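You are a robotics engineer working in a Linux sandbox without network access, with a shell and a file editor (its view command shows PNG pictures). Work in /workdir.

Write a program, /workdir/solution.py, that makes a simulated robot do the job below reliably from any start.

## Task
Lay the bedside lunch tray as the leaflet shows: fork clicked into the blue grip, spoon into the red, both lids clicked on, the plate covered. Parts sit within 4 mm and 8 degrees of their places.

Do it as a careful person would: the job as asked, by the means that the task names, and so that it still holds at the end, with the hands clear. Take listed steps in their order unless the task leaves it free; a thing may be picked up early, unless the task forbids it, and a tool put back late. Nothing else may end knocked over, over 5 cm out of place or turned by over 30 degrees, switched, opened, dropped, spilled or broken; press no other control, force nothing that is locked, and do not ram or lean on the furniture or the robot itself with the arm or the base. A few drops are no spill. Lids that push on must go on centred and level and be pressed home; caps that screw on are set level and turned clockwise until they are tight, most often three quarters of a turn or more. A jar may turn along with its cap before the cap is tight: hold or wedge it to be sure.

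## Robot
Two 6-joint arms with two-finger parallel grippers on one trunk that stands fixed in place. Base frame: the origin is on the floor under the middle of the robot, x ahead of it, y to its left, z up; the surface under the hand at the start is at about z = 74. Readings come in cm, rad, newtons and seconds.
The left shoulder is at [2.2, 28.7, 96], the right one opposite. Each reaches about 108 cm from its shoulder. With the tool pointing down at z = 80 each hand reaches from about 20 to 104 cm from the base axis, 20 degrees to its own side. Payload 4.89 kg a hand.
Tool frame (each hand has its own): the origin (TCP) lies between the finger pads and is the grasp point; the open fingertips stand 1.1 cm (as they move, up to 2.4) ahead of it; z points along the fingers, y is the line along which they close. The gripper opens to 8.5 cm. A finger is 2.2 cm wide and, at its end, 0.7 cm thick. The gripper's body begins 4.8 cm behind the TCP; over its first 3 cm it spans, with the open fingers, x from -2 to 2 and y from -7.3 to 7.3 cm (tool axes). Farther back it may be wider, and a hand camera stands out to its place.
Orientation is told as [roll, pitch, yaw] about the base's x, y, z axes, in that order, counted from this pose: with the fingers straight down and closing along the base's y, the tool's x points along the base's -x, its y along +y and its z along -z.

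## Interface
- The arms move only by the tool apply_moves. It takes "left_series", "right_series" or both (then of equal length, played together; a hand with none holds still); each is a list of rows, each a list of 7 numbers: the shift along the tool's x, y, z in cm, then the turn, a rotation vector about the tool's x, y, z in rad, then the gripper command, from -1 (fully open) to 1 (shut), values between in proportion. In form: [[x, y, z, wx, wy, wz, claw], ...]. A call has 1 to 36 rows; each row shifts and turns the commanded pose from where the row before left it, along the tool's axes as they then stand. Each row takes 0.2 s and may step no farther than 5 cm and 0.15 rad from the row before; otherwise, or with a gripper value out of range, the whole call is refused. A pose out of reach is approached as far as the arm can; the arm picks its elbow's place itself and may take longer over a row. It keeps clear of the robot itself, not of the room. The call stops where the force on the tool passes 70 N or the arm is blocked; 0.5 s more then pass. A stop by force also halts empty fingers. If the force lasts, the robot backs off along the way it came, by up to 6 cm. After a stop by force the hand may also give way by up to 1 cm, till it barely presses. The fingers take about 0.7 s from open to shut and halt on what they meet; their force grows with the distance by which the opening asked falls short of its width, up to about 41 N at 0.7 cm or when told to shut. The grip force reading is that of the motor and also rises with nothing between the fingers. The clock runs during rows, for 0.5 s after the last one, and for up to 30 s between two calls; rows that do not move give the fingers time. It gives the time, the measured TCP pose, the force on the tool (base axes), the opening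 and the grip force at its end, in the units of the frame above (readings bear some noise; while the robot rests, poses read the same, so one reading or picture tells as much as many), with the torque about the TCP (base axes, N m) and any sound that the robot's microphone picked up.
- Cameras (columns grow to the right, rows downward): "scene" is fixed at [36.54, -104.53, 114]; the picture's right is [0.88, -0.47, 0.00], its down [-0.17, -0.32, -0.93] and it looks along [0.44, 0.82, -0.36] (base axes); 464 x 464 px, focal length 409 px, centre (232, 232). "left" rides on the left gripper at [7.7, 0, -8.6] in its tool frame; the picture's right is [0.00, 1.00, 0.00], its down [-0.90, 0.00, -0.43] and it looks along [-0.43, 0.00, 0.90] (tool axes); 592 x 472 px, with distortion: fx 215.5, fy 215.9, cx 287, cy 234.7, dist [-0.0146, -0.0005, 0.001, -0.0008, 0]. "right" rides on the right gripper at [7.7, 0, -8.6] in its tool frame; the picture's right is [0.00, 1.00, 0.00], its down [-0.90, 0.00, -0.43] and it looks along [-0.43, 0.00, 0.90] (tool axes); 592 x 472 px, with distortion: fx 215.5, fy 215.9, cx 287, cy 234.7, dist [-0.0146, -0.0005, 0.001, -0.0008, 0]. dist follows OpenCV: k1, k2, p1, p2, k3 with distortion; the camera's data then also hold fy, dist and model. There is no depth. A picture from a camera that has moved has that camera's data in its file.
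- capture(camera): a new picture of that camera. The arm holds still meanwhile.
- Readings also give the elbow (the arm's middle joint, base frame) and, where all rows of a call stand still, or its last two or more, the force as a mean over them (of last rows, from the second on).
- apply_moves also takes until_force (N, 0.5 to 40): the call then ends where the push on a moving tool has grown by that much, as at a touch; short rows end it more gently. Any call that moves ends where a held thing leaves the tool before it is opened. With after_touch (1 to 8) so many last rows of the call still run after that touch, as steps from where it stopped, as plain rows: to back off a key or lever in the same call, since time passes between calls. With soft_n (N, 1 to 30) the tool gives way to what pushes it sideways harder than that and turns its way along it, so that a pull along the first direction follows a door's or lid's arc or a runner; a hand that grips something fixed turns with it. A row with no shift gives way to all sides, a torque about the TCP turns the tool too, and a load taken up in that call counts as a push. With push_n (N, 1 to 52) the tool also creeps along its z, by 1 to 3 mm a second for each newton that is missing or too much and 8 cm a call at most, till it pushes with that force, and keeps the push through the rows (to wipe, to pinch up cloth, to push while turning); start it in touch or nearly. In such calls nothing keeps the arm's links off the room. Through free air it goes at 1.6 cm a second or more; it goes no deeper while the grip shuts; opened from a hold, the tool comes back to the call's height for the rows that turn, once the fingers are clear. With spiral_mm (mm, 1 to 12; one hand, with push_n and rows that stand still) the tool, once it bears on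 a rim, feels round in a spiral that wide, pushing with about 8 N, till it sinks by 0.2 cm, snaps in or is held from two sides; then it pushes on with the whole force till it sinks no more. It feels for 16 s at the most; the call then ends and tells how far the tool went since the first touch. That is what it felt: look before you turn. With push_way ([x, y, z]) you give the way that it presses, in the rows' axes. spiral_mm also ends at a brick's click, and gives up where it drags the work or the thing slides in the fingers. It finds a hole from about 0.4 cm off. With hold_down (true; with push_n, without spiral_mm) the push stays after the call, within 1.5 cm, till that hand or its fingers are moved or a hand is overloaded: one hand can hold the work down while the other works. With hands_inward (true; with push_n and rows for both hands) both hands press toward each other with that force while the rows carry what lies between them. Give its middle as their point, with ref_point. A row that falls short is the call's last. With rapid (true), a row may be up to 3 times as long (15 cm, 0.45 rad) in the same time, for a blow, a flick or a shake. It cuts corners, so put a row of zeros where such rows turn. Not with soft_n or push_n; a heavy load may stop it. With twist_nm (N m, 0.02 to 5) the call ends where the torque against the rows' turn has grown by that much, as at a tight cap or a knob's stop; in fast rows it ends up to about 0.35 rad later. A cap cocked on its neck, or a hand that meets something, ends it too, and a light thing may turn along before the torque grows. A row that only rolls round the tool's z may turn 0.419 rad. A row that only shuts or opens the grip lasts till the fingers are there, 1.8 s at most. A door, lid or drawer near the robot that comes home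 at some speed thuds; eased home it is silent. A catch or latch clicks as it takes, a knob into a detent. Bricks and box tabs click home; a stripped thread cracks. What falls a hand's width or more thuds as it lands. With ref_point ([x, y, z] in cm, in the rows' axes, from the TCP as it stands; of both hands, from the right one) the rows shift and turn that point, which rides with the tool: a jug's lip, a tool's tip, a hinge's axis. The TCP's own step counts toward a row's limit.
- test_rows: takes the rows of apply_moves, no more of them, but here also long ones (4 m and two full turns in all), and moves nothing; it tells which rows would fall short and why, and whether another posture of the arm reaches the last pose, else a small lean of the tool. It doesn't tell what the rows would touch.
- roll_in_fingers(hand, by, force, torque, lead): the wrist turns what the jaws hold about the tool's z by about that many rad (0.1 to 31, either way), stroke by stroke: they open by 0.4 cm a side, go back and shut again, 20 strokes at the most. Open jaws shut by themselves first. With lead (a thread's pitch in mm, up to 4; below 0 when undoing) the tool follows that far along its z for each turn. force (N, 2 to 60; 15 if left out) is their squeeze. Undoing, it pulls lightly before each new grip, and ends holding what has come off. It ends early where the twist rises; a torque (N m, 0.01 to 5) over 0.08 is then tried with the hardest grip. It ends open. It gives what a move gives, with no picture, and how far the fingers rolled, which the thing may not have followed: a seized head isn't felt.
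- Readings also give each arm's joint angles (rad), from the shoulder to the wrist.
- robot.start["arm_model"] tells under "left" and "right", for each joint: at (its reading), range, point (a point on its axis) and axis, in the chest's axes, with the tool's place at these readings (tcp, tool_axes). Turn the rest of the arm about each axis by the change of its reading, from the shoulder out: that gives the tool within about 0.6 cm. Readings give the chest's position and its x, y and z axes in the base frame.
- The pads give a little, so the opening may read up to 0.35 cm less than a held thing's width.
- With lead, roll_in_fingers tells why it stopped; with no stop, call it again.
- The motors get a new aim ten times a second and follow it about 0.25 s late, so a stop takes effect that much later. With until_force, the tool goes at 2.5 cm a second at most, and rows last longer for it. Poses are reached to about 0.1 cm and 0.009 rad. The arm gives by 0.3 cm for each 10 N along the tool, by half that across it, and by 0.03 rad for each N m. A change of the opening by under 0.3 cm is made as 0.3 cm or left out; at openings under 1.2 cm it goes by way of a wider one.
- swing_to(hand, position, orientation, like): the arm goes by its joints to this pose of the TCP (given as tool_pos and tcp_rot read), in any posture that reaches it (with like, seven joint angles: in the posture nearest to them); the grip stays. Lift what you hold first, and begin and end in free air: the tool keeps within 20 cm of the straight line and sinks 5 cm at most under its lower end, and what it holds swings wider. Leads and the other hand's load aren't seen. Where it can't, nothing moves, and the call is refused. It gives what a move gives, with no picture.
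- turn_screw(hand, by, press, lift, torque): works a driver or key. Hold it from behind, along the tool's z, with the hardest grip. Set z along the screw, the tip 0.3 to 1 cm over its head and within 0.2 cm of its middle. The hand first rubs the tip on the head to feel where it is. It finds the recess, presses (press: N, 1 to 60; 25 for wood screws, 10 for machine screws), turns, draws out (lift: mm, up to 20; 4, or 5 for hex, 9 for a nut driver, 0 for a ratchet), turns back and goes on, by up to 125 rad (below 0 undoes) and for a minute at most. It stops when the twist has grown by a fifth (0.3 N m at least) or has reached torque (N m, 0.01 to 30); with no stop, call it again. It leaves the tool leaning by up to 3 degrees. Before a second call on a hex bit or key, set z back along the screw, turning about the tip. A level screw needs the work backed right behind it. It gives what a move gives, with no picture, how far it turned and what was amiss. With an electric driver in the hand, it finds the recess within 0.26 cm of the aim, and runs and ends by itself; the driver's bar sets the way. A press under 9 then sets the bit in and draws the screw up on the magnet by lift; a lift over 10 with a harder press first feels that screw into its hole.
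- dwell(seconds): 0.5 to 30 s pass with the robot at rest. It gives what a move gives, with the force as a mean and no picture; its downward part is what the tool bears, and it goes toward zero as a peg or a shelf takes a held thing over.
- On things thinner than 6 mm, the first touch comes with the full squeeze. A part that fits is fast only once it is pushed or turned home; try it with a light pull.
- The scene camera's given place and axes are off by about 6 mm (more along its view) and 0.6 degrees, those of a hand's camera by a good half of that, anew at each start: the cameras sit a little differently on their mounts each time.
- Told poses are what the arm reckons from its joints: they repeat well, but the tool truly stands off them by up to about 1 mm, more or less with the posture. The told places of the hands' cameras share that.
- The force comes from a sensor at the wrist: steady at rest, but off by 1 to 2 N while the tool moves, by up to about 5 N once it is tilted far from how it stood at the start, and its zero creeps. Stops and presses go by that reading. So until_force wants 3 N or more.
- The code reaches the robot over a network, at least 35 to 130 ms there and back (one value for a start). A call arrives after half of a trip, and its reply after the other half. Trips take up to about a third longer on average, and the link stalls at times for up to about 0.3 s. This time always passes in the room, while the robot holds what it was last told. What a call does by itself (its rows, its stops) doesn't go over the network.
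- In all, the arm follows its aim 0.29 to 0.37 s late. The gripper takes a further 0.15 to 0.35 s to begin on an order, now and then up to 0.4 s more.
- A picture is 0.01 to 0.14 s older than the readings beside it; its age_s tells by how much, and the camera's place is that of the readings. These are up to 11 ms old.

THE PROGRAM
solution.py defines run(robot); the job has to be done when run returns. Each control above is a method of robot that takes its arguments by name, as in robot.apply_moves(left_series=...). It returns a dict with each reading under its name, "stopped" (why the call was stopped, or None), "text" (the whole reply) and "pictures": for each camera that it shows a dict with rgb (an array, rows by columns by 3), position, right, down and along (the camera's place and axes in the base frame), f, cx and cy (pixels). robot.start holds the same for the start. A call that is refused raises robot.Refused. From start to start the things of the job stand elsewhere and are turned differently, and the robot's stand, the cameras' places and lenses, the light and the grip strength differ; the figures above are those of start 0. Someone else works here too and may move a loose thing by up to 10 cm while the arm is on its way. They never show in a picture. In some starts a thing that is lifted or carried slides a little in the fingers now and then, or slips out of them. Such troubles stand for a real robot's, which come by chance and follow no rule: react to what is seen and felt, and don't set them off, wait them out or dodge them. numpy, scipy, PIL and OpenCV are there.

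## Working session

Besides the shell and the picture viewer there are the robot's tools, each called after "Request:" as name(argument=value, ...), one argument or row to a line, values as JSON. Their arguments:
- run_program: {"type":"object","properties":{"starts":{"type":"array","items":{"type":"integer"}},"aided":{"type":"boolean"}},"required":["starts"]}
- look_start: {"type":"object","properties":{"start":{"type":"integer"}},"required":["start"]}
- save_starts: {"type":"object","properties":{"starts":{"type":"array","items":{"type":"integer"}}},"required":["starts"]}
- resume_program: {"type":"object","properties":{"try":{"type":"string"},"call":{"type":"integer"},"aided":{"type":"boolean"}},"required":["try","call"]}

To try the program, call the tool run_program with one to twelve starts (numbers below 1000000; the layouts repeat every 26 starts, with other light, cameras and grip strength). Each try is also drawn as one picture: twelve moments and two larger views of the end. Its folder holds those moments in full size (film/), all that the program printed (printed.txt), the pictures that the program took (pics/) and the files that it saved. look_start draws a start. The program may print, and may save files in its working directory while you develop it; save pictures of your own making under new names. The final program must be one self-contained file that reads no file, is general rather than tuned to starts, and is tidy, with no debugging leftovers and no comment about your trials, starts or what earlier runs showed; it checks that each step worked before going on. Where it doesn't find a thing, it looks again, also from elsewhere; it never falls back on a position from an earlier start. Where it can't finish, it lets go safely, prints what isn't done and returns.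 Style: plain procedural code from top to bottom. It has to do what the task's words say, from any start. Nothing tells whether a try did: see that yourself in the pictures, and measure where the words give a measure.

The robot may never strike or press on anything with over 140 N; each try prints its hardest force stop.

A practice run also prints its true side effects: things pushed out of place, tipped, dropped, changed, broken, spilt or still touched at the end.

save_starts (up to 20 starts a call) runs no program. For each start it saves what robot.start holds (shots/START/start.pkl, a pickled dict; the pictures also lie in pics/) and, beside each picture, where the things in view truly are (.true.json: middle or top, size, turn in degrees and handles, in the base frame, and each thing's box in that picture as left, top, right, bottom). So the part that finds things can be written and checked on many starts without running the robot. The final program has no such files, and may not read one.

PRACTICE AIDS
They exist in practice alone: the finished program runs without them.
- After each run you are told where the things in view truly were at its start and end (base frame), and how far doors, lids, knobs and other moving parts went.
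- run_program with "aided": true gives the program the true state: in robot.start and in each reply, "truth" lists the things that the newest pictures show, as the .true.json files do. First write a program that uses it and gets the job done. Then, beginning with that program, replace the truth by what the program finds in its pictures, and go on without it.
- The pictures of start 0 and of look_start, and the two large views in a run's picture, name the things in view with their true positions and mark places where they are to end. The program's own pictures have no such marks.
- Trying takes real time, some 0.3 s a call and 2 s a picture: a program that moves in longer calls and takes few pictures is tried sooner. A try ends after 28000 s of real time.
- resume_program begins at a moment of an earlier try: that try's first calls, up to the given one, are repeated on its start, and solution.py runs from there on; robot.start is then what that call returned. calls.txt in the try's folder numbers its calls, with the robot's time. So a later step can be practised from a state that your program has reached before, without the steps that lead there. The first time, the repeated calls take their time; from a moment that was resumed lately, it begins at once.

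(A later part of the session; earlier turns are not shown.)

```bash
cd /workdir; cat src/c_move.py src/d_see.py
```

```text
# ------------------------------------------------------------------ motion

def send(hand, rows, **options):
    """Play rows of (shift, turn) on one hand, keep the reading and see that nothing was lost."""
    series = [[float(value) for value in row] + [STATE["claw"][hand]] for row in rows]
    try:
        reading = STATE["reading"] = STATE["robot"].apply_moves(**{hand + "_series": series}, **options)
    except STATE["robot"].Refused as refusal:
        raise RuntimeError("a move was refused: %s" % refusal)
    STATE["clicks"] += "snap" in str(reading.get("heard"))
    for holder, (name, in_tool) in list(HELD.items()):
        WORLD[name] = tool(holder) @ in_tool
        if opening(holder) < 0.4 * GRASPS[name]["width"] or reading[holder + "_grip_force"] < 2:
            del HELD[holder]
            raise RuntimeError("the %s fell from the fingers" % name)
    return reading["stopped"]


def follow(hand, path, step=3.5, **options):
    """Move through the poses of a path, in rows of at most step cm; give the reason of a stop."""
    legs = np.array([untwist(inv(a) @ b) for a, b in zip(path, path[1:])])
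    marks = np.r_[0, np.cumsum(np.maximum(norm(legs[:, :3], axis=1) / step,
                                          norm(legs[:, 3:], axis=1) / 0.12) + 1e-6)]
    frames = []
    for mark in np.linspace(0, marks[-1], int(marks[-1]) + 2):
        leg = min(np.searchsorted(marks, mark, "right"), len(legs)) - 1
        frames.append(path[leg] @ twist(legs[leg] * (mark - marks[leg]) / (marks[leg + 1] - marks[leg])))
    rows = [untwist(inv(a) @ b) for a, b in zip(frames, frames[1:])]
    if not options:
        rows.append(np.zeros(6))
    for first in range(0, len(rows), 36):
        stopped = send(hand, rows[first:first + 36], **options)
        if stopped:
            return stopped
    if not options and norm(STATE["reading"][hand + "_wrist_force"]) > 14:
        return "the hand presses on something"
    return None


def move(hand, end, step=2.0, **options):
    """Go straight to a pose. Leaving a thing that was only pressed may read as its loss; that is no stop."""
    stopped = follow(hand, [tool(hand), end], step, **options)
    if stopped and "left the tool" in stopped:
        stopped = follow(hand, [tool(hand), end], step, **options)
    return stopped


def settle(hand, end):
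    """Move to a pose through free air and work off what the arm falls short of it."""
    for _ in range(3):
        error = untwist(inv(tool(hand)) @ end)
        if norm(error[:3]) < 0.06 and norm(error[3:]) < 0.008:
            return
        if move(hand, end):
            raise RuntimeError("the %s hand was stopped" % hand)
    if distance(tool(hand), end) > 0.5:
        raise RuntimeError("the %s hand does not get to its place" % hand)


def travel(hand, end):
    """Go to a pose past whatever stands between. A grip, which could roll away, stays upright till near the end."""
    name, in_tool = HELD.get(hand, (None, None))
    load = [place(in_tool, piece) for piece in SOLIDS.get(name, ())]
    for _ in range(2):
        path = route(hand, tool(hand), end, opening(hand), relief(hand, skip=[name]), load, 0.65 * (name in CRADLES))
        if path is None:
            raise RuntimeError("no free way for the %s hand" % hand)
        stopped = follow(hand, path, 2.0 if name else 4.0)
        if not stopped and distance(tool(hand), end) < 3:
            return
        if "left the tool" not in str(stopped):
            break
    raise RuntimeError("the %s hand was stopped on its way" % hand)


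def jaws(hand, width):
    """Ask for an opening and wait till the fingers stand."""
    claw = float(np.clip(1 - width / 4.25, -1, 1))
    if claw != STATE["claw"][hand]:
        STATE["claw"][hand] = claw
        send(hand, np.zeros((2, 6)))


def park(hand):
    """Take a hand to its own side, high and out of the other's way."""
    end = pose(46, 50 * SIDE[hand], 103) @ DOWN
    if distance(tool(hand), end) > 2:
        travel(hand, end)


def begin(robot):
    for table in (STATE, WORLD, HELD, LAID):
        table.clear()
    start = robot.start
    STATE.update(robot=robot, reading=start, clicks=0, tried=[], claw={}, shoulder={}, mount={})
    for hand in SIDE:
        STATE["claw"][hand] = -1.0
        STATE["mount"][hand] = np.eye(4)
        STATE["shoulder"][hand] = np.add(start["chest position"], start["arm_model"][hand]["point"][0])


CAMERA = np.array([[0, -0.9027, -0.4303, 7.685], [1, 0, 0, 0], [0, -0.4303, 0.9027, -8.566], [0, 0, 0, 1]])


def viewpoint(target, away, yaw, lean):
    """Tool pose whose camera has the target in the free part of its picture, that far away."""
    sight = CAMERA[:3, 3] + away * np.array([-0.14, 0, 0.99])
    return pose(*target, yaw, lean) @ DOWN @ pose(*-sight)


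# ------------------------------------------------------------------ vision

def chain(*corners):
    return np.array(corners, float)


def mirrored(z, *half):
    """A closed flat outline from its right half."""
    points = np.array([(x, y, z) for x, y in half], float)
    return np.r_[points, points[::-1] * [-1, 1, 1], points[:1]]


def around(radius, z, x=0.0, y=0.0):
    return ring(radius, z, x, y)[:48:8]


# Edges that show from any side above, besides a thing's silhouette.
LINES = {
    "tray": [chain((x, -11.5, 1.72), (x, 11.5, 1.72)) for x in (-20, -19.67, 19.67, 20)]
    + [chain((a, s * y, 1.72), (b, s * y, 1.72))
       for a, b, s in ((-17.5, 17.5, 1), (-17.5, -3, -1), (12, 17.5, -1)) for y in (13.67, 14)],
    "leaflet": [place(LEAN, line) for line in (
        chain((-21, 0, 29.7), (-21, 0, 0), (21, 0, 0), (21, 0, 29.7), (-21, 0, 29.7)),
        chain((7, 0, 2), (16.7, 0, 2), (16.7, 0, 8.7), (7, 0, 8.7), (7, 0, 2)))],
    "rest": [chain((4.2, 2.5, 0.6), (4.2, -5.2, 0.6)), chain((-4.2, 2.5, 0.6), (-4.2, -5.2, 0.6)),
             chain((-4.2, -5.3, 1.4), (4.2, -5.3, 1.4))]
    + [chain((x, -6.1, 1.6), (x, 1.7, 1.6)) for x in (-3.02, -1.98, 1.98, 3.02)],
    "blue grip": [ring(1.27, 10), ring(0.62, 10)],
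    "red grip": [ring(1.27, 10), ring(0.62, 10)],
    "fork": [mirrored(0.2, (0.3, -6.6), (0.52, -6.0), (0.52, 1.5), (1.27, 2.9), (1.27, 4.0))]
    + [chain((x + s, 4.2, 0.3), (x + s, 7.2, 0.6)) for x in (-1.08, -0.36, 0.36, 1.08) for s in (-0.12, 0.12)],
    "spoon": [mirrored(0.2, (0.52, 1.3), (0.52, -6.0), (0.3, -6.6))[:-1], ring(1.68, 0.3) * [1, 1.55, 1] + [0, 4.0, 0]],
    "pot": [ring(2.6, 4.42)],
    "cup": [ring(2.0, 3.02), ring(1.68, 3.02)],
    "card": [chain((-2.95, y, 5), (2.95, y, 5)) for y in (-0.17, 0.17)]
    + [chain((x, 0, 1.3), (x, 0, 5)) for x in (-2.95, 2.95)],
    "plate": [ring(8.25, 3.17), ring(7.85, 3.2)] + [ring(2.33, 1.3, x, y) for x, y in MOUNDS],
    "cover": [ring(8.8, 0.7)],
    "bowl": [ring(4.17, 4.7), ring(3.81, 4.7)],
    "bowl lid": [ring(4.5, 0.7)],
    "holder": [ring(2.86, 5.0), ring(2.55, 5.0)]
    + [chain((3.1 * s, y, 4.5), (5.6 * s, y, 4.5)) for s in (1, -1) for y in (-0.4, 0.4)],
    "beaker": [ring(2.42, 9.17), ring(2.11, 9.17)],
    "spout lid": [ring(2.8, 0.9), ring(0.52, 3.35, y=-2.0) * [1, 0.76, 1], ring(1.0, 1.3, y=-2.0) * [1, 0.76, 1]],
}
# Which of those lines are true edges; the others only stand in for the silhouette in a first search.
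RIMS = {"card": slice(2), "cover": slice(0), "bowl lid": slice(0), "plate": slice(2), "spout lid": slice(1, 2)}
RIDGES = [ring(radius, 1.2, x, y) for x, y, radius in RINGS.values()]
# Edges that run on past the ends of cutlery belong to something else, and count against it.
BEYOND = [chain((x, a, 0.2), (x, b, 0.2)) for x in (-0.52, 0.52) for a, b in ((-12, -7.5), (8, 12.5))]

# Hue and its leeway in degrees, least and most saturation.
COLOURS = {"red": (-6, 14, 0.55, 1), "maroon": (-10, 20, 0.17, 0.6), "orange": (30, 9, 0.42, 1),
           "yellow": (52, 10, 0.4, 1), "green": (76, 20, 0.22, 1), "blue": (223, 10, 0.42, 1),
           "tan": (32, 7, 0.2, 0.42), "brown": (26, 6, 0.35, 0.65), "pale": (0, 180, 0, 0.29)}
SPINE = chain(*((0, 0, z) for z in (0.4, 2.5, 5, 7.5, 9.3)))

# Points of each thing that show a known colour.
SPOTS = {
    "tray": {"tan": block((-17, 17), (-11, 11), (FLOOR, FLOOR))[::71]},
    "leaflet": {"pale": place(LEAN, block((-20, 20), (0, 0), (1, 28))[::211]),
                "maroon": place(LEAN, chain((-7.3, 0, 6), (9.3, 0, 4.4), (15.5, 0, 3.5), (-18, 0, 14.4), (-0.4, 0, 14.2)))},
    "rest": {"brown": chain(*((0, y, 0.6) for y in (-4.7, -2, 1, 3))),
             "pale": chain(*((x, y, 1.6) for x in (-2.5, 2.5) for y in (-4, -1, 3, 4.5)))},
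    "blue grip": {"blue": SPINE},
    "red grip": {"red": SPINE},
    "fork": {"pale": chain(*((0, y, 0.2) for y in (-5, -3, -1, 1, 3)))},
    "spoon": {"pale": chain(*((0, y, 0.2) for y in (-5, -3, -1, 1, 3)))},
    "pot": {"orange": np.r_[around(1.6, 3.2), around(1.6, 0.8)]},
    "cup": {"pale": around(1.2, 2.0)},
    "card": {"yellow": chain(*((x, 0, z) for x in (-2.3, 0, 2.3) for z in (0.3, 2, 4.6)))},
    "plate": {"red": around(7.2, 2.0), "green": around(1, 2, *MOUNDS[0]), "orange": around(1, 2, *MOUNDS[1])},
    "cover": {"maroon": np.r_[around(7.5, 1.8), around(3.5, 2.5)]},
    "bowl": {"green": around(1.4, 3.3), "pale": around(4.0, 4.7)},
    "bowl lid": {"maroon": around(3.4, 1.0)},
    "holder": {"blue": np.r_[around(2.0, 3.5), [(x, 0, 4.4) for x in (-5.3, -4, 4, 5.3)]]},
    "beaker": {"pale": SPINE},
    "spout lid": {"blue": around(2.0, 1.0)},
}


def photograph(hand):
    """Take a picture with a hand's camera and prepare it for matching."""
    picture = STATE["robot"].capture(camera=hand)["pictures"][hand]
    told = pose(*picture["position"])
    told[:3, :3] = np.c_[picture["right"], picture["down"], picture["along"]]
    rgb = picture["rgb"][:380].astype(np.float32)
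    red, green, blue = cv2.split(rgb)
    tone = cv2.merge([(red + green + blue) / 3, red - blue, 1.2 * green - 0.6 * (red + blue)])
    smooth = cv2.GaussianBlur(tone, (0, 0), 0.8)
    dx, dy = (cv2.Sobel(smooth, -1, a, 1 - a, scale=0.125) / (smooth[..., :1] + 40) for a in (1, 0))
    power = (dx * dx + dy * dy).sum(2)
    noise = float(np.sqrt(np.median(power)))
    grain = np.dstack([(dx * dx - dy * dy).sum(2), 2 * (dx * dy).sum(2)]) / (power + (2 * noise + 0.01) ** 2)[..., None]
    nominal = tool(hand) @ CAMERA
    hands = [place(tool(side), piece) for side in SIDE for piece in hand_pieces(opening(side))[:5 if side == hand else 7]]
    return {"hand": hand, "hands": hands,
            "camera": nominal @ twist(untwist(inv(nominal) @ told) / 2),
            "focal": np.array([picture["f"], picture["fy"]]), "middle": np.array([picture["cx"], picture["cy"]]) - 0.5,
            "lens": picture["dist"], "tone": tone, "grain": grain, "noise": noise,
            "hsv": cv2.cvtColor(cv2.GaussianBlur(rgb, (0, 0), 1) / 255, cv2.COLOR_RGB2HSV).astype(np.float16)}


def camera_of(view):
    return view["camera"] @ STATE["mount"][view["hand"]]


def project(view, points, camera=None):
    """Pixels of base-frame points; points behind or far beside the camera fall outside the picture."""
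    camera = camera_of(view) if camera is None else camera
    local = (points - camera[:3, 3]) @ camera[:3, :3]
    depth = np.maximum(local[..., 2], 0.05)
    x, y = local[..., 0] / depth, local[..., 1] / depth
    k1, k2, p1, p2, k3 = view["lens"]
    square = np.minimum(x * x + y * y, 5)
    gain = 1 + square * (k1 + square * (k2 + square * k3)) + 2 * np.clip(p1 * y + p2 * x, -0.1, 0.1)
    return np.stack([x * gain + p2 * square, y * gain + p1 * square], -1) * view["focal"] + view["middle"]


def lookup(image, pixels):
    """Values of an image at pixels; its border stands for all that lies outside."""
    columns = np.clip(pixels[..., 0] + 0.5, 0, image.shape[1] - 1).astype(int)
    return image[np.clip(pixels[..., 1] + 0.5, 0, image.shape[0] - 1).astype(int), columns]


def screen(view, name):
    """For each pixel, the height below which a point of this thing may be hidden there."""
    held = name in [part for part, _ in HELD.values()]
    pieces = [] if held and name in SLIM else [(piece, np.inf) for piece in view["hands"]]
    if not held:
        slack = {"tray": 0.3, "fork": -1.0, "spoon": -1.0}
        pieces += [(piece, piece[:, 2].max() - slack.get(other, 0.8)) for other, frame in WORLD.items()
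                   if other != name for piece in (place(frame, piece) for piece in SOLIDS[other])]
    camera = camera_of(view)
    image = np.zeros(view["tone"].shape[:2], np.float32)
    for piece, top in sorted(pieces, key=lambda pair: pair[1]):
        piece = piece[(piece - camera[:3, 3]) @ camera[:3, 2] > 0.5]
        if len(piece):
            hull = cv2.convexHull(np.round(project(view, piece)).astype(np.int32))
            cv2.fillConvexPoly(image, hull, float(min(top, 1e3)))
    image[[0, -1]] = image[:, [0, -1]] = 1e3
    return cv2.dilate(image, np.ones((5, 5)))


def sample(lines, spacing):
    """Evenly spaced points on polylines, and a second point just ahead of each."""
    pairs = []
    for line in lines:
        marks = np.r_[0, np.cumsum(norm(np.diff(line, axis=0), axis=1))]
        count = max(2, int(marks[-1] / spacing))
        at = (np.arange(count) + 0.5) * marks[-1] / count + np.array([[0], [0.01]])
        pairs.append(np.stack([np.interp(at, marks, line[:, axis]) for axis in range(3)], -1))
    return np.concatenate(pairs, 1)


def spacing_for(name, count):
    return sum(norm(np.diff(line, axis=0), axis=1).sum() for line in LINES[name]) / count


def outline(name, frame, view):
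    """The edges of a thing as this view should show them, as polylines in its own frame."""
    if name in ("tray", "leaflet", "rest", "fork", "spoon"):
        return LINES[name]
    eye = (inv(frame) @ camera_of(view))[2, 3]
    lines = [line for line in LINES[name][RIMS.get(name, slice(None))] if eye > line[0, 2] + 1]
    for piece in SOLIDS[name][:1 if name == "holder" else None]:
        hull = cv2.convexHull(project(view, place(frame, piece)).astype(np.float32), returnPoints=False)[:, 0]
        lines = lines + [piece[np.r_[hull, hull[0]]]]
    return lines


def tint(view, colour, pixels):
    """How much some pixels look like a colour, from 0 to 1; glare may be any colour."""
    usual, leeway, least, most = COLOURS[colour]
    hue, saturation, value = np.moveaxis(lookup(view["hsv"], pixels).astype(np.float32), -1, 0)
    off = np.abs((hue - usual + 180) % 360 - 180) - leeway
    alike = 1 - np.maximum(off / 8, np.maximum(least - saturation, saturation - most) / 0.15)
    return np.clip(alike, 0.55 * ((value > 0.9) & (saturation < 0.25)), 1)


def colour_score(name, views, screens, frames):
    """Share of a thing's spots that show their colour, for each of many poses."""
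    shares = []
    for colour, spots in SPOTS[name].items():
        points = place(frames, spots)
        total, seen = 0.0, 0.0
        for view, hidden in zip(views, screens):
            pixels = project(view, points)
            free = lookup(hidden, pixels) < points[..., 2]
            total, seen = total + (tint(view, colour, pixels) * free).sum(1), seen + free.sum(1)
        shares.append((total + 0.3) / (seen + 1))
    return np.mean(shares, 0)


def likeness(name, views, screens, frames, slack, rough=False):
    """Score many like poses by the colours and by the grain along the edges, to within slack cm."""
    colour = colour_score(name, views, screens, frames)
    keep = colour > max(0.33, 0.6 * colour.max())
    likely = frames[colour.argmax()]
    against = sample(BEYOND, 1.5) if name in CUTLERY and rough else np.zeros((2, 0, 3))
    total, seen = 0.0, 0.0
    for view, hidden in zip(views, screens):
        lines = LINES[name] if rough else outline(name, likely, view)
        model = sample(lines + (RIDGES if name == "tray" else []), spacing_for(name, 32))
        weights = np.r_[np.ones(model.shape[1]), np.full(against.shape[1], -1.6)]
        points = place(frames[keep, None], np.concatenate([model, against], 1))
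        pixels = project(view, points)
        dx, dy = np.moveaxis(pixels[:, 1] - pixels[:, 0], -1, 0)
        blur = np.clip(round(220 * slack / (camera_of(view)[2, 3] - likely[2, 3] + 3)) / 2, 0.5, 5)
        if view.get("blurred", (0,))[0] != blur:
            view["blurred"] = blur, cv2.GaussianBlur(view["grain"], (0, 0), blur)
        edge = lookup(view["blurred"][1], pixels[:, 0])
        edge = ((dy * dy - dx * dx) * edge[..., 0] - 2 * dx * dy * edge[..., 1]) / (dx * dx + dy * dy + 1e-12)
        free = lookup(hidden, pixels[:, 0]) < points[:, 0, :, 2]
        total, seen = total + (np.where(weights > 0, edge, np.maximum(edge, 0)) * free) @ weights, seen + free[:, weights > 0].sum(1)
    colour[keep] *= total / (seen + 12)
    return colour * keep


def scan(name, views, screens, frames, radius, step, count):
    """Shift each of the poses over a grid; give so many separate fits, best first."""
    line = np.arange(-int(radius / step), int(radius / step) + 1) * step
    shifts = twist(np.stack(np.meshgrid(line, line, 0, 0, 0, 0), -1).reshape(-1, 6))
    scores = np.array([likeness(name, views, screens, shifts @ frame, step, frame[2, 2] > 0.9) for frame in frames])
    for frame, score in zip(frames, scores):
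        for other in WORLD.keys() - {name, "tray", "rest", "stand"}:
            score[norm((shifts[:, :3, 3] + frame[:3, 3] - WORLD[other][:3, 3]) * [1, 1, 4], axis=1) < 1.5] = 0
    axes = np.array(frames)[:, :3, 1 if name in CUTLERY else 2]
    fits = []
    while len(fits) < count and scores.max() > 0:
        which, where = np.unravel_index(scores.argmax(), scores.shape)
        fits.append(shifts[where] @ frames[which])
        scores[np.ix_(axes @ axes[which] > 0.85, norm(shifts[:, :2, 3] - shifts[where, :2, 3], axis=1) < 1.5)] = 0
    return fits


def centred(name, frame):
    """Axes through a thing's middle along which its pose is varied: its own for cutlery, else the base's."""
    return frame @ pose(*middle(name)) if name in CUTLERY else pose(*middle(name, frame))


def hunt(name, views, screens, frame, spread, pivot=None):
    """Try many poses round this one, ever nearer to the best so far."""
    trials = np.random.default_rng(0).normal(size=(100 * np.count_nonzero(spread), 6)) * spread
    trials[0] = 0
    for share in (1, 0.7, 0.5, 0.35, 0.2):
        about = centred(name, frame) if pivot is None else pivot
        frames = about @ twist(share * trials) @ inv(about) @ frame
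        frame = frames[likeness(name, views, screens, frames, 0.5 * share).argmax()]
    return frame


def match(name, view, hidden, frame, model, window, ridge):
    """Find the picture's edge (or bright ridge) nearest to each model point, across its line.

    An edge counts for little unless one side shows the thing's colour.
    Gives the visible points, the pixels found, weights, and the normals there, shorter where the thing is near.
    """
    points = place(frame, model)
    pixels, ahead = project(view, points)
    free = lookup(hidden, pixels) < points[0, :, 2]
    points, pixels, along = points[0, free], pixels[free], (ahead - pixels)[free]
    along /= norm(along, axis=1, keepdims=True) + 1e-12
    across = along[:, ::-1] * [1, -1]
    camera = camera_of(view)
    scale = view["focal"][0] / ((points - camera[:3, 3]) @ camera[:3, 2])
    stretch = np.maximum(scale / 10, 1) if ridge else np.ones(len(points))
    steps = np.arange(-24, 25) * 0.5
    offsets = steps * stretch[:, None]
    grid = (pixels[:, None, None] + offsets[..., None, None] * across[:, None, None]
            + np.arange(-2, 3)[:, None] * along[:, None, None]).astype(np.float32)
    if len(points) == 0:
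        return model[0, free], pixels, scale, across
    profile = cv2.remap(view["tone"], grid.reshape(len(points), -1, 2), None, cv2.INTER_LINEAR)
    profile = profile.reshape(len(points), len(steps), 5, 3).mean(2)
    if ridge:
        strength = -12 * gaussian_filter1d(np.log(profile[..., 0] + 10), 2.6, order=2, mode="nearest")
    else:
        strength = 2 * norm(gaussian_filter1d(profile, 1.5, 1, order=1, mode="nearest"), axis=2)
        strength /= profile[:, 16:33, :1].mean(1) + 40
    left, middle, right = strength[:, :-2], strength[:, 1:-1], strength[:, 2:]
    peaks = (middle > left) & (middle >= right) & (lookup(hidden, grid[:, 1:-1, 2]) < points[:, 2:])
    spots = offsets[:, 1:-1] + 0.25 * stretch[:, None] * (left - right) / np.minimum(left - 2 * middle + right, -1e-9)
    weights = peaks * np.maximum(middle, 0) ** 2 / (middle ** 2 + (1.5 * view["noise"] + 0.012) ** 2)
    own = np.max([tint(view, colour, grid[:, 1:-1, 2]) for colour in SPOTS[name]], 0)
    weights *= 0.25 + 0.75 * maximum_filter1d(own, 11)
    reach = np.maximum(window * scale, 1.0)[:, None]
    best = np.arange(len(points)), np.argmax(weights * np.abs(middle) ** 0.3 * np.exp(-0.5 * (spots / reach) ** 2), 1)
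    weights = weights[best] * (np.abs(spots[best]) < 3 * reach[:, 0])
    found = pixels + np.where(weights > 0, spots[best], 0)[:, None] * across
    return model[0, free], found, weights, across / np.maximum(0.07 * scale, 1)[:, None]


def polish(name, views, screens, frame, spread, pivot=None, mount_spread=(0,) * 6, windows=(0.35, 0.2, 0.1, 0.05)):
    """Fit a pose to the edges; give it with the share of its visible edges that were found.

    spread says how far it may be off (shift, turn) along the pivot's axes; mount_spread
    says the same of the cameras, whose mounts are then fitted too.
    """
    pivot = centred(name, frame) if pivot is None else pivot
    spread = np.r_[spread, mount_spread, mount_spread].astype(float)
    free = np.flatnonzero(spread)
    mounts, change = dict(STATE["mount"]), np.zeros(18)

    def changed(values):
        return (pivot @ twist(values[:6]) @ inv(pivot) @ frame,
                {hand: mounts[hand] @ twist(values[6 + 6 * k:12 + 6 * k]) for k, hand in enumerate(SIDE)})

    def misfit(values):
        trial, trial_mounts = changed(values)
        return np.concatenate([
            ((project(view, place(trial, points), view["camera"] @ trial_mounts[view["hand"]]) - found) * across).sum(1)
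            for view, (points, found, _, across) in matches])

    for window in windows:
        current, STATE["mount"] = changed(change)
        matches = []
        for view, hidden in zip(views, screens):
            model = sample(outline(name, current, view), spacing_for(name, 140 if name == "tray" else 50))
            matches.append((view, match(name, view, hidden, current, model, window, False)))
            if name == "tray":
                matches.append((view, match(name, view, hidden, current, sample(RIDGES, 0.6), window, True)))
        weights = np.concatenate([found[2] for _, found in matches])
        for _ in range(3):
            errors = misfit(change)
            slopes = np.stack([misfit(change + 1e-4 * np.eye(18)[k]) - errors for k in free], 1) / 1e-4
            trust = weights / (1 + (errors / (0.5 + 6 * window)) ** 2)
            change[free] -= np.linalg.solve((slopes.T * trust) @ slopes + np.diag(spread[free] ** -2),
                                            (slopes.T * trust) @ errors + change[free] / spread[free] ** 2)
    current, STATE["mount"] = changed(change)
    return current, (weights * np.exp(-0.5 * misfit(change) ** 2)).sum() / (len(weights) + 10)


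TURNS = {"tray": range(0, 360, 4), "leaflet": range(-110, -69, 4), "fork": range(0, 360, 6), "spoon": range(0, 360, 6),
         "rest": range(0, 360, 10), "card": range(-180, 0, 10), "plate": range(0, 360, 20), "holder": range(0, 180, 10),
         "spout lid": range(0, 360, 15)}


def resting(name, frame):
    """How far the pose of a thing may be off, if it rests at the height and tilt that it is known to have."""
    return 0.5, 0.5, 0, 0, 0, 0.12 if name in TURNS or frame[2, 2] < 0.9 else 0


def fit(name, views, frame, spread, **options):
    """Fit a pose to pictures; give it with a grade from 0 to 1."""
    screens = [screen(view, name) for view in views]
    frame, edges = polish(name, views, screens, frame, spread, **options)
    return frame, edges * (0.7 + 0.3 * colour_score(name, views, screens, frame[None])[0])


def plausibility(name, frame, maps):
    """Less than 1 for a pose in which a thing would float in the air or stick in something else."""
    points = place(frame, np.concatenate(SOLIDS[name]))
    buried = (headroom(maps[:1], points[:, None]) < -0.6).mean()
    return (1 - 0.6 * min(buried, 0.5)) * (0.7 if headroom(maps[2:3], points[None]) > 0.5 else 1)


def find(name, views, frames, radius, step, spread=None, count=5):
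    """Search round the given poses; give the best pose and a grade from 0 to 1."""
    screens = [screen(view, name) for view in views]
    results = []
    for rough in scan(name, views, screens, frames, radius, step, count):
        freedom = spread or resting(name, rough)
        results.append(fit(name, views, hunt(name, views, screens, rough, freedom), freedom))
    maps = terrain(solids([name]))
    return max(results, key=lambda result: result[1] * plausibility(name, result[0], maps), default=(frames[0], 0.0))


def best(results):
    return max(results, key=lambda result: result[1])
```

```bash
cd /workdir; head -c 29000 src/e_task.py
```

```text
# ----------------------------------------------------------------- looking

LOST, FOUND, SURE = 0.26, 0.33, 0.48  # grades of a fit
LOOSE = ("leaflet", "plate", "cover", "holder", "bowl", "bowl lid", "spout lid", "blue grip", "red grip",
         "pot", "card", "beaker", "cup", "rest", "spoon", "fork")
FOOT = {"card": 0.8, "fork": 1.4, "spoon": 1.4}
OVERVIEW = ((68, 42, 0, 0), (88, 38, 0, -12), (86, 10, 0, -12), (68, 8, 0, 0))
SECOND_LOOK = ((58, 55, -30, -20), (76, 58, 0, -15), (78, 24, 0, -25), (56, 16, 0, -15))
ROUND_ABOUT = ((0, -25), (-75, -25), (75, -25), (0, 25), (-140, -20), (0, 0), (-35, -35), (35, -35), (0, -45))
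WIDE = (0.8, 0.6, 0.4, 0.25, 0.15, 0.1, 0.05)

# Parts whose outline is the same end for end: dark and light points that tell, and the turn that swaps the ends.
HOLE = ring(0.25, 10), ring(0.95, 10), pose(z=10, roll=180)
MARKS = {"blue grip": HOLE, "red grip": HOLE,
         "card": (block((-2.2, 2.2), (0, 0), (3.6, 4.1)), block((-2.2, 2.2), (0, 0), (0.9, 1.4)), pose(z=5, pitch=180))}


def overview(stations=OVERVIEW):
    """Photograph the whole table from high above, each hand its own half."""
    views = []
    for hand, side in SIDE.items():
        park(OTHER[hand])
        for x, y, yaw, lean in stations:
            travel(hand, pose(x, y * side, 107, yaw * side, lean) @ DOWN)
            views.append(photograph(hand))
    park("right")
    return views


def look_at(hand, target, away, stations, count=4):
    """Photograph a point from the first few of the stations (yaw, lean) that the hand can take."""
    views = []
    park(OTHER[hand])
    maps = relief(hand)
    for yaw, lean in stations:
        end = viewpoint(target, away, yaw * SIDE[hand], lean)
        if (len(views) < count and np.isfinite(strain(hand, end[None], opening(hand), maps)[0])
                and route(hand, tool(hand), end, opening(hand), maps) is not None):
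            travel(hand, end)
            views.append(photograph(hand))
    return views


def look_round(target, away):
    """Photograph a point from several sides, with the nearer hand."""
    hand = "left" if target[1] > 0 else "right"
    park(OTHER[hand])
    jaws(hand, 8.5)
    return look_at(hand, target, away, ROUND_ABOUT)


def note(name, frame):
    """Keep a thing's pose; what lies on the tray goes with the tray, and a standing card has its stand."""
    if name == "tray":
        for part in LAID:
            WORLD[part] = frame @ inv(WORLD["tray"]) @ WORLD[part]
    elif name == "card" and frame[2, 2] > 0.99 and np.abs((inv(WORLD["tray"]) @ frame)[:2, 3] / (20, 14)).max() > 1:
        WORLD["stand"] = frame @ pose(z=-FOOT["card"])
    WORLD[name] = frame


def postures(name):
    """The ways in which a thing can come to rest at the origin."""
    ways = [pose(yaw=yaw) for yaw in TURNS.get(name, (0,))]
    if name in TOPPLING:
        flat = pose(z=SOLIDS[name][0][:, 1].max(), roll=90) @ pose(*-middle(name))
        ways += [pose(yaw=yaw) @ flat for yaw in range(0, 180 if name in MARKS else 360, 12)]
    return ways


def calibrate(views, tray):
    """Fit the tray and, with it, how the cameras sit on their mounts."""
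    return fit("tray", views, tray, (2, 2, 0, 0, 0, 0.1), mount_spread=(0.5,) * 3 + (0.01,) * 3, windows=WIDE)


def find_tray(views):
    """Search the middle of the table for the tray; give a rough pose."""
    screens = [screen(view, "tray") for view in views]
    for rough in scan("tray", views, screens, [pose(72, 0, TABLE, yaw) for yaw in range(0, 360, 10)], 28, 1.3, 1):
        ways = [rough @ pose(yaw=yaw + flip) for yaw in range(-6, 7, 2) for flip in (0, 180)]
        for closer in scan("tray", views, screens, ways, 2, 0.4, 1):
            return closer
    raise RuntimeError("the tray is not found")


def find_set_out(name, views):
    """Search the whole table for a thing that stands as it was set out; give its pose and the grade."""
    turns, z = TURNS.get(name, (0,)), TABLE + FOOT.get(name, 0)
    if name == "leaflet":
        return find(name, views, [pose(102, 0, z, yaw) for yaw in turns], 30, 1.0)
    if name in CUTLERY and "rest" in WORLD:
        return find(name, views, [WORLD["rest"] @ pose(z=FOOT[name], yaw=yaw) for yaw in range(-12, 13, 4)], 4, 0.3)
    return best(find(name, views, [pose(79, y, z, yaw) for yaw in turns], 37, 0.7) for y in (-35, 35))


def survey():
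    """Find the tray and every loose thing, and calibrate both cameras on the tray."""
    views = []
    WORLD.clear()
    for stations in (OVERVIEW, SECOND_LOOK):
        views += overview(stations)
        tray, grade = calibrate(views, find_tray(views))
        if grade > FOUND:
            note("tray", tray)
            for name in [name for name in LOOSE if name not in WORLD]:
                frame, grade = find_set_out(name, views)
                if grade > FOUND:
                    note(name, frame)
            if WORLD.keys() >= set(LOOSE):
                break
    if "tray" not in WORLD:
        raise RuntimeError("the tray is not found")
    close = [view for hand in ("right", "left") for view in
             look_at(hand, WORLD["tray"][:3, 3], 24, ((-60, -20), (0, -5), (110, -5), (-130, -10)))]
    for _ in range(2):
        note("tray", calibrate(views + close, WORLD["tray"])[0])
    for name in [name for name in LOOSE if name in WORLD]:
        frame = WORLD["tray"] @ inv(tray) @ WORLD[name]
        note(name, fit(name, views, frame, resting(name, frame), windows=WIDE)[0])


def right_way_round(name, views, frame):
    """Turn a pose end for end if the part's dark mark shows at the other end."""
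    dark, light, swap = MARKS[name]
    votes = []
    for way in (frame, frame @ swap):
        votes.append(0.0)
        for view in views:
            points = [place(way, dark), place(way, light)]
            sight = camera_of(view)[:3, 3] - points[0][0]
            facing = abs(sight @ way[:3, 1]) if name == "card" else sight @ way[:3, 2]
            free = lookup(screen(view, name), project(view, points[0])) < points[0][:, 2]
            if facing > 0.25 * norm(sight) and free.all():
                low, high = (lookup(view["tone"][..., 0], project(view, part)).mean() + 10 for part in points)
                votes[-1] += np.log(high / low) - 0.1
    return frame if votes[0] >= votes[1] else frame @ swap


def loosely(name):
    """How far a rough pose may be off if nothing is known of how the thing lies."""
    return (0.4, 0.8, 0.4, 0.12, 0.05, 0.08) if name in CUTLERY else (0.6, 0.6, 0.6, 0.15, 0.15, 0.15)


def find_fallen(name, views, last):
    """Search round a part's last known pose, however it lies there; a near fit counts for more."""
    x, y = place(last, np.concatenate(SOLIDS[name])).mean(0)[:2]
    frames = [pose(x, y, TABLE + z) @ way for z in (0.1, 0.8, 1.6, 2.6, 4.0) for way in postures(name)]
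    near = best([find(name, views, frames, 5, 0.45, loosely(name), 12), find(name, views, [last], 3, 0.5, loosely(name))])
    far = near if near[1] > 0.65 else find(name, views, frames, 13, 0.6, loosely(name), 20)
    return far if far[1] > 1.12 * near[1] else near


def search(name):
    """Find a part that is not where it was: near that place, however it lies, or else anywhere."""
    last = WORLD.pop(name, None)
    frame, grade = None, 0.0
    if last is not None:
        x, y = middle(name, last)[:2]
        frame, grade = find_fallen(name, look_round((x, y, TABLE + 2), 28), last)
    if grade < SURE:
        views = overview()
        frame, grade = best([(frame, grade)] + [
            find(name, views, [pose(79, y, TABLE + z) @ way for way in postures(name)], 37, 0.7, loosely(name))
            for y in (-35, 35) for z in (0, FOOT.get(name, FLOOR))])
    if grade > LOST:
        WORLD[name] = frame
        views = look_round(middle(name, frame), 20)
        frame, grade = find(name, views, [frame @ pose(yaw=yaw) for yaw in twirls(name)], 1.5, 0.3, loosely(name))
    if grade < FOUND:
        WORLD.pop(name, None)
        raise RuntimeError("the %s is not found" % name)
    if name in MARKS and abs(frame[2, 2]) < 0.8:
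        frame = right_way_round(name, views, frame)
    note(name, pose(*frame[:3, 3], heading(frame)) if frame[2, 2] > np.cos(np.radians(3)) else frame)


def twirls(name):
    """Turns about a part's own axis that leave its outline much the same."""
    return TURNS[name] if name in ("plate", "holder", "spout lid") else (0,)


def recheck(name, view):
    """Correct a resting part's pose from a close picture; give how far it was off, in cm."""
    before = WORLD[name]
    frame, grade = fit(name, [view], before, resting(name, before))
    other, other_grade = find(name, [view], [before @ pose(yaw=yaw) for yaw in twirls(name)], 2.5, 0.3)
    if other_grade > 1.05 * grade:
        frame, grade = other, other_grade
    if grade < (LOST if apart(before, frame) < 0.4 else FOUND):
        raise RuntimeError("the %s is not where it was" % name)
    note(name, frame)
    return apart(before, frame)


def recheck_load(hand):
    """See how the held part sits in the fingers, and whether it has slid; give the picture."""
    view = photograph(hand)
    name = HELD[hand][0]
    pads, deep = tool(hand) @ pose(z=1.5), name not in CUTLERY
    frame, grade = fit(name, [view], WORLD[name], (0.15, 0.05, 0, 0.02 * deep, 0.05 * deep, 0.03), pivot=pads)
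    slid = hunt(name, [view], [screen(view, name)], WORLD[name], (0.9, 0, 0.9 * deep, 0, 0.15 * deep, 0), pads)
    slid, slid_grade = best(fit(name, [view], start, (0.15, 0.05, 0.15 * deep, 0.02 * deep, 0.05 * deep, 0.03), pivot=pads)
                            for start in (frame, slid))
    if slid_grade > 1.05 * grade and apart(frame, slid) > 0.35:
        frame, grade = slid, slid_grade
    if grade < 0.2:
        HELD[hand] = name, inv(tool(hand)) @ pose(z=-3.0) @ WORLD[name]
        raise RuntimeError("the %s has turned in the fingers" % name)
    if grade > FOUND:
        HELD[hand] = name, inv(tool(hand)) @ frame
        WORLD[name] = frame
    return view


def on_top(name):
    """The part that goes on this one, if it is there; else None."""
    return next((part for part, (base, local, _) in STEPS.items() if base == name != "tray"
                 and part in WORLD and distance(WORLD[part], WORLD[name] @ local) < 3), None)


def gone(name, view):
    """Tell whether a picture that should show a thing plainly does not."""
    points = place(WORLD[name], sample(LINES[name], spacing_for(name, 40))[0])
    plain = (lookup(screen(view, name), project(view, points)) < points[:, 2]).mean() > (0.35 if name == "tray" else 0.7)
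    return (plain and distance(camera_of(view), WORLD[name]) < 48
            and fit(name, [view], WORLD[name], resting(name, WORLD[name]))[1] < LOST)


def watch(view, target):
    """Find again whatever has left its place, by this picture; tell whether anything had."""
    names = [name for name in WORLD.keys() - {target, "rest", "stand"} if not on_top(name) and gone(name, view)]
    for name in names:
        if name == "leaflet":
            frame, grade = find_set_out(name, overview())
            WORLD[name] = frame if grade > FOUND else WORLD[name]
        elif name == "tray" or name in LAID:
            inspect()
        else:
            search(name)
    return bool(names)


def goal_of(name):
    """Where a part belongs: on what carries it, but turned as the tray is. The loose cover splits the difference."""
    base, local, _ = STEPS[name]
    if base == "tray":
        return WORLD[base] @ local
    error = inv(WORLD[base]) @ goal_of(base)
    return WORLD[base] @ pose(*error[:2, 3] / 2 * (name == "cover"), yaw=heading(error)) @ local


def misplaced(name):
    """How far a part is from sitting in its place; over 1 is more than the play of its seat explains."""
    error = inv(goal_of(name)) @ WORLD[name]
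    shift = middle(name, WORLD[name]) - middle(name, goal_of(name))
    if name in CRADLES:
        shift -= np.clip(shift @ WORLD[name][:3, 2], -0.3, 0.6) * WORLD[name][:3, 2]
    period = GRASPS[name]["period"]
    turn = abs((heading(error) + period / 2) % period - period / 2) if period > 10 else 0
    return max(norm(shift[:2]) / 0.45, shift[2] / 0.25, -shift[2] / 0.6, turn / 6, angle(error[:3, 2], (0, 0, 1)) / 6)


def inspect():
    """Measure the tray again, and strike from the list what no longer sits in its place and can be laid anew."""
    views = look_round(WORLD["tray"][:3, 3], 27)
    tray, grade = fit("tray", views, WORLD["tray"], (0.5, 0.5, 0, 0, 0, 0.03), windows=WIDE)
    if grade < SURE:
        note("tray", find_tray(overview()))
        views = look_round(WORLD["tray"][:3, 3], 27)
        tray, grade = fit("tray", views, WORLD["tray"], (1, 1, 0, 0, 0, 0.05), windows=WIDE)
    note("tray", tray)
    for name in [name for name in LAID if name not in ("plate", "bowl", "beaker") or not on_top(name)]:
        frame, grade = fit(name, views, WORLD[name], resting(name, WORLD[name]))
        tipped, tipped_grade = fit(name, views, WORLD[name], loosely(name))
        if tipped_grade > 1.15 * grade and not on_top(name):
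            frame, grade = tipped, tipped_grade
        if grade > FOUND:
            WORLD[name] = frame
        fast = {name, on_top(name), on_top(on_top(name))} & set(LAID) & {*CUTLERY, *LIDS}
        if not fast and (misplaced(name) > 1 or grade < FOUND and not on_top(name)):
            LAID[:] = [part for part in LAID if part not in (name, on_top(name))]


# ---------------------------------------------------------------- handling

NUDGES = ((0, 0), (0, 0), (0, 0.14), (0, -0.14), (0.2, 0), (-0.2, 0), (0, 0.28), (0, -0.28),
          (0.25, 0.25), (-0.25, -0.25), (0.25, -0.25), (-0.25, 0.25), (0, 0))


def take(name, goal):
    """Grasp a part so that it can go to a goal; give the hand, and the goal turned to suit the grasp."""
    spec = GRASPS[name]
    watched = 0
    for _ in range(7):
        choice = plan(name, WORLD[name], goal())
        if choice is None:
            raise RuntimeError("no hand can take the %s to its place" % name)
        hand, grasp, deeper, end = choice
        park(OTHER[hand])
        if watched == 0:
            watched = 1
            views = look_at(hand, (WORLD[name] + end)[:3, 3] / 2, 36, ((0, 0), (0, -20), (-40, -30)), 1)
            if any(watch(view, name) for view in views):
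                continue
        jaws(hand, spec["gap"])
        travel(hand, backed_off(WORLD[name] @ grasp))
        if recheck(name, photograph(hand)) > 0.8:
            continue
        settle(hand, backed_off(WORLD[name] @ grasp, 0.8))
        view = photograph(hand)
        if recheck(name, view) > 0.25:
            continue
        if watched < 3 and watch(view, name):
            watched += 1
            continue
        aim = pose(z=-deeper) @ WORLD[name] @ grasp
        STATE["tried"].append(aim)
        if not move(hand, aim, 0.6, until_force=4):
            settle(hand, aim)
        if distance(tool(hand), aim) < 0.3 + 1.3 * deeper:
            jaws(hand, spec["squeeze"])
            if (abs(opening(hand) - spec["width"]) < min(0.5, 0.6 * spec["width"])
                    and STATE["reading"][hand + "_grip_force"] > 2):
                in_tool = inv(grasp)
                in_tool[2, 3] = (inv(tool(hand)) @ WORLD[name])[2, 3]
                HELD[hand] = name, in_tool
                STATE["origin"] = WORLD[name] = tool(hand) @ in_tool
                return hand, end
            jaws(hand, spec["gap"])
        move(hand, backed_off(tool(hand)))
        break
    raise RuntimeError("the %s could not be grasped" % name)


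def lift(hand):
    move(hand, pose(z=2.5) @ tool(hand), 1.0)
    recheck_load(hand)


def let_go(hand):
    """Open the fingers a little and draw them back."""
    name, _ = HELD.pop(hand)
    jaws(hand, GRASPS[name]["width"] + 0.8)
    move(hand, backed_off(tool(hand), 0.5), 1.0)
    jaws(hand, GRASPS[name]["gap"])
    move(hand, backed_off(tool(hand), 0.5))


def put(hand, goal, depth):
    """Lower the held part into its place, feeling for the way in, and let go."""
    name = HELD[hand][0]

    def aim(x, y, z):
        return pose(*WORLD["tray"][:3, :3] @ (x, y, z)) @ goal @ inv(HELD[hand][1])

    travel(hand, aim(0, 0, depth + 1.5))
    for count, (x, y) in enumerate(NUDGES, 1):
        if gone("tray", recheck_load(hand)):
            raise RuntimeError("the tray is not where it was")
        settle(hand, aim(x, y, depth + 0.5))
        move(hand, aim(x, y, -0.7), 0.2, until_force=3)
        if tool(hand)[2, 3] < aim(x, y, 0.3 if count < len(NUDGES) else 0.9)[2, 3]:
            let_go(hand)
            WORLD[name] = goal
            return
        move(hand, aim(x, y, depth + 1.2), 1.0)
    raise RuntimeError("the %s does not go into its place" % name)


def put_back(hand):
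    """Set the held part down where it was taken, or else where it is."""
    try:
        travel(hand, pose(z=2.0) @ STATE["origin"] @ inv(HELD[hand][1]))
    finally:
        if hand in HELD:
            move(hand, pose(z=TABLE - tool(hand)[2, 3]) @ tool(hand), 0.3, until_force=3)
            let_go(hand)


def stopovers(name):
    """Places for a part that no single grasp takes to its goal, likeliest first."""
    if name in CRADLES:
        yield goal_of(name) @ HOLE[2], STEPS[name][2]
    spots = np.array([(x, y, TABLE) for x in range(-6, 30, 3) for y in range(-48, 49, 3)]) + WORLD["tray"][:3, 3] * [1, 0, 0]
    room = norm(np.concatenate(SOLIDS[name]) - middle(name), axis=1).max() + 1.5
    around_spots = spots[:, None] + np.concatenate([ring(radius, 0.1) for radius in np.linspace(0, room, 6)])
    spots = spots[headroom(relief("left", skip=[name])[2:3], around_spots)[0] > 0]
    spots = spots[np.argsort(norm(spots - (WORLD[name] + goal_of(name))[:3, 3] / 2, axis=1))]
    upright = [way for way in postures(name) if way[2, 2] > 0.9 and name != "card"]
    lying = [pose(yaw=yaw) @ postures(name)[-1] for yaw in range(0, 360, 45) if name in TOPPLING]
    for ways in (upright[::len(upright) // 4 + 1], lying):
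        for spot in spots[:36:9]:
            for way in ways:
                yield pose(*spot) @ way, 0.3


def carry(name, goal, depth):
    """Take a part, set it down at a goal and see where it has come to rest."""
    hand, end = take(name, goal)
    lift(hand)
    put(hand, end, depth)
    recheck(name, photograph(hand))
    return hand


def set_aside(name):
    """Set a part down on a free spot from which one grasp takes it to its place."""
    for stop, depth in stopovers(name):
        if plan(name, WORLD[name], stop) is not None and plan(name, stop, goal_of(name)) is not None:
            return park(carry(name, lambda: stop, depth))
    raise RuntimeError("no hand can take the %s" % name)


def hold_tray(hand, clear_of):
    """Press the tray onto the table with closed fingertips, out of the other hand's way."""
    maps = relief(hand, extra=clear_of)
    spots = np.array([(u, v, FLOOR + 1.0) for u in range(-16, 17, 2) for v in range(-9, 6, 2)])
    ways = [pose(yaw=yaw * SIDE[hand], pitch=-lean) @ DOWN @ pose(z=-tip_ahead(0))
            for yaw in (-90, -60, -30) for lean in (20, 30, 40)]
    tools = np.array([pose(*tip) @ way for tip in place(WORLD["tray"], spots) for way in ways])
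    costs = approach_strain(hand, pose(z=-0.5) @ tools, 0.0, maps)
    costs += 0.1 * norm(tools[:, :2, 3] - tool(OTHER[hand])[:2, 3], axis=1)
    if not np.isfinite(costs.min()):
        raise RuntimeError("no room to hold the tray")
    end = tools[costs.argmin()]
    jaws(hand, 0.0)
    travel(hand, backed_off(end))
    move(hand, end)
    if not move(hand, pose(z=-1.4) @ end, 0.2, until_force=4):
        raise RuntimeError("the tray is not felt")
    send(hand, np.zeros((5, 6)), push_n=30, push_way=[float(k) for k in -end[2, :3]], hold_down=True)


def push_till_click(hand, way, most, length):
    """Push in small steps along a direction; tell whether it clicked within that force and length."""
    rest, clicks = np.array(STATE["reading"][hand + "_wrist_force"]), STATE["clicks"]
    row = np.r_[0.12 * way @ tool(hand)[:3, :3], 0, 0, 0]
    for _ in range(int(length / 0.12)):
        send(hand, [row])
        force = (rest - STATE["reading"][hand + "_wrist_force"]) @ way
        if STATE["clicks"] > clicks or force > most:
            break
    send(hand, [-row * force / 6])
    return STATE["clicks"] > clicks


def thread(hand, name):
    """Bring the held cutlery's handle into the mouth of its grip and slide it in till it meets the catch."""
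    grip, _, depth = STEPS[name]

    def aim(x, y, z):
        return goal_of(name) @ pose(x, y, z) @ inv(HELD[hand][1])

    travel(hand, aim(0, depth + 1.5, 1.0))
    hold_tray(OTHER[hand], arm_pieces(hand, aim(0, 0, 0)))
    for x, z in NUDGES:
        recheck(grip, recheck_load(hand))
        settle(hand, aim(x, depth + 0.6, 1.5 * z))
        move(hand, aim(x, 0.5, 1.5 * z), 0.3, until_force=4)
        if distance(tool(hand), aim(0, 0, 0)) < depth - 1.6:
            return
        move(hand, aim(x, depth + 1.2, 1.5 * z), 0.5)
    raise RuntimeError("the %s does not go into its grip" % name)


def insert(name):
    """Click a piece of cutlery into its grip while the other hand holds the tray."""
    x, y, z = (inv(goal_of(name)) @ WORLD[name])[:3, 3]
    started = np.hypot(x, z) < 0.7 and -1 < y < 3.5 and angle(WORLD[name][:3, 1], goal_of(name)[:3, 1]) < 12
    if not started and plan(name, WORLD[name], goal_of(name)) is None:
        set_aside(name)
    hand, _ = take(name, lambda: WORLD[name] if started else goal_of(name))
    if started:
        hold_tray(OTHER[hand], arm_pieces(hand, tool(hand)))
    else:
        lift(hand)
        thread(hand, name)
    clicked = push_till_click(hand, -goal_of(name)[:3, 1], 28, 6.0)
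    let_go(hand)
    move(OTHER[hand], pose(z=2.0) @ backed_off(tool(OTHER[hand])))
    view = photograph(hand)
    recheck(STEPS[name][0], view)
    if not clicked:
        raise RuntimeError("the %s did not click into its grip" % name)
    WORLD[name] = goal_of(name)


def press_lid(name):
    """Press a lid home with a fingertip on either side of its knob or spout."""
    height, drop = LIDS[name]
    width = 3.4
    turns = (0, 180) if name == "spout lid" else range(0, 360, 15)
    tools = np.array([WORLD[name] @ pose(z=height + 0.4, yaw=90 + yaw) @ DOWN @ pose(z=-tip_ahead(width)) for yaw in turns])
    for hand in sorted(SIDE, key=lambda side: distance(tool(side), WORLD[name])):
        costs = approach_strain(hand, tools, width, relief(hand, skip=[name]))
        if np.isfinite(costs.min()):
            break
        park(hand)
    else:
        raise RuntimeError("the %s cannot be reached" % name)
    end = tools[costs.argmin()]
    park(OTHER[hand])
    jaws(hand, width)
    travel(hand, pose(z=4.0) @ end)
    settle(hand, end)
    clicked = push_till_click(hand, np.array([0, 0, -1.0]), 52, 3.6)
    move(hand, backed_off(end), 1.0)
    if not clicked:
        raise RuntimeError("the %s did not click on" % name)
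    WORLD[name] = WORLD[name] @ pose(z=-drop)


def lay(name, again):
    """Do one step of the leaflet; on a later attempt, first see where things have got to."""
    for hand in list(HELD):
        put_back(hand)
    if name in WORLD and on_top(name):
        set_aside(on_top(name))
    if again or name not in WORLD:
        search(name)
    if again:
        inspect()
    for hand in SIDE:
        park(hand)
    if name in CUTLERY:
        return insert(name)
    if misplaced(name) > 1 or name in LIDS and again > 2:
        if plan(name, WORLD[name], goal_of(name)) is None:
            set_aside(name)
        carry(name, lambda: goal_of(name), STEPS[name][2])
        if misplaced(name) > 0.8:
            raise RuntimeError("the %s is not quite in its place" % name)
    if name in LIDS:
        press_lid(name)


def attempt(step, *arguments):
    """Run a step and tell whether it worked."""
    try:
        step(*arguments)
    except RuntimeError as problem:
        print("%.0f s: %s" % (STATE["reading"]["t"], problem))
        return False
    return True


def lay_all(tries):
    """Work through the steps that are still to do, each as soon as what it rests on is laid."""
    while True:
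        due = [name for name, (base, _, _) in STEPS.items()
               if name not in LAID and base in LAID + ["tray"] and tries[name] < 8]
        if not due:
            return
        tries[due[0]] += 1
        if attempt(lay, due[0], tries[due[0]] - 1):
            LAID.append(due[0])
            if due[0] in ("spoon", "beaker"):
                attempt(inspect)


def run(robot):
    begin(robot)
    if attempt(survey) or attempt(survey):
        tries = dict.fromkeys(STEPS, 0)
        for _ in range(3):
            lay_all(tries)
            for hand in list(HELD):
                attempt(put_back, hand)
            laid = len(LAID)
            if attempt(inspect) and len(LAID) == laid:
                break
    for hand in SIDE:
        attempt(park, hand)
    left_over = [name for name in STEPS if name not in LAID or misplaced(name) > 1]
    print("not done: " + ", ".join(left_over) if left_over else "the tray is laid")
```

```bash
cd /workdir; tail -c +29001 src/e_task.py
```

```text
(no output)
```

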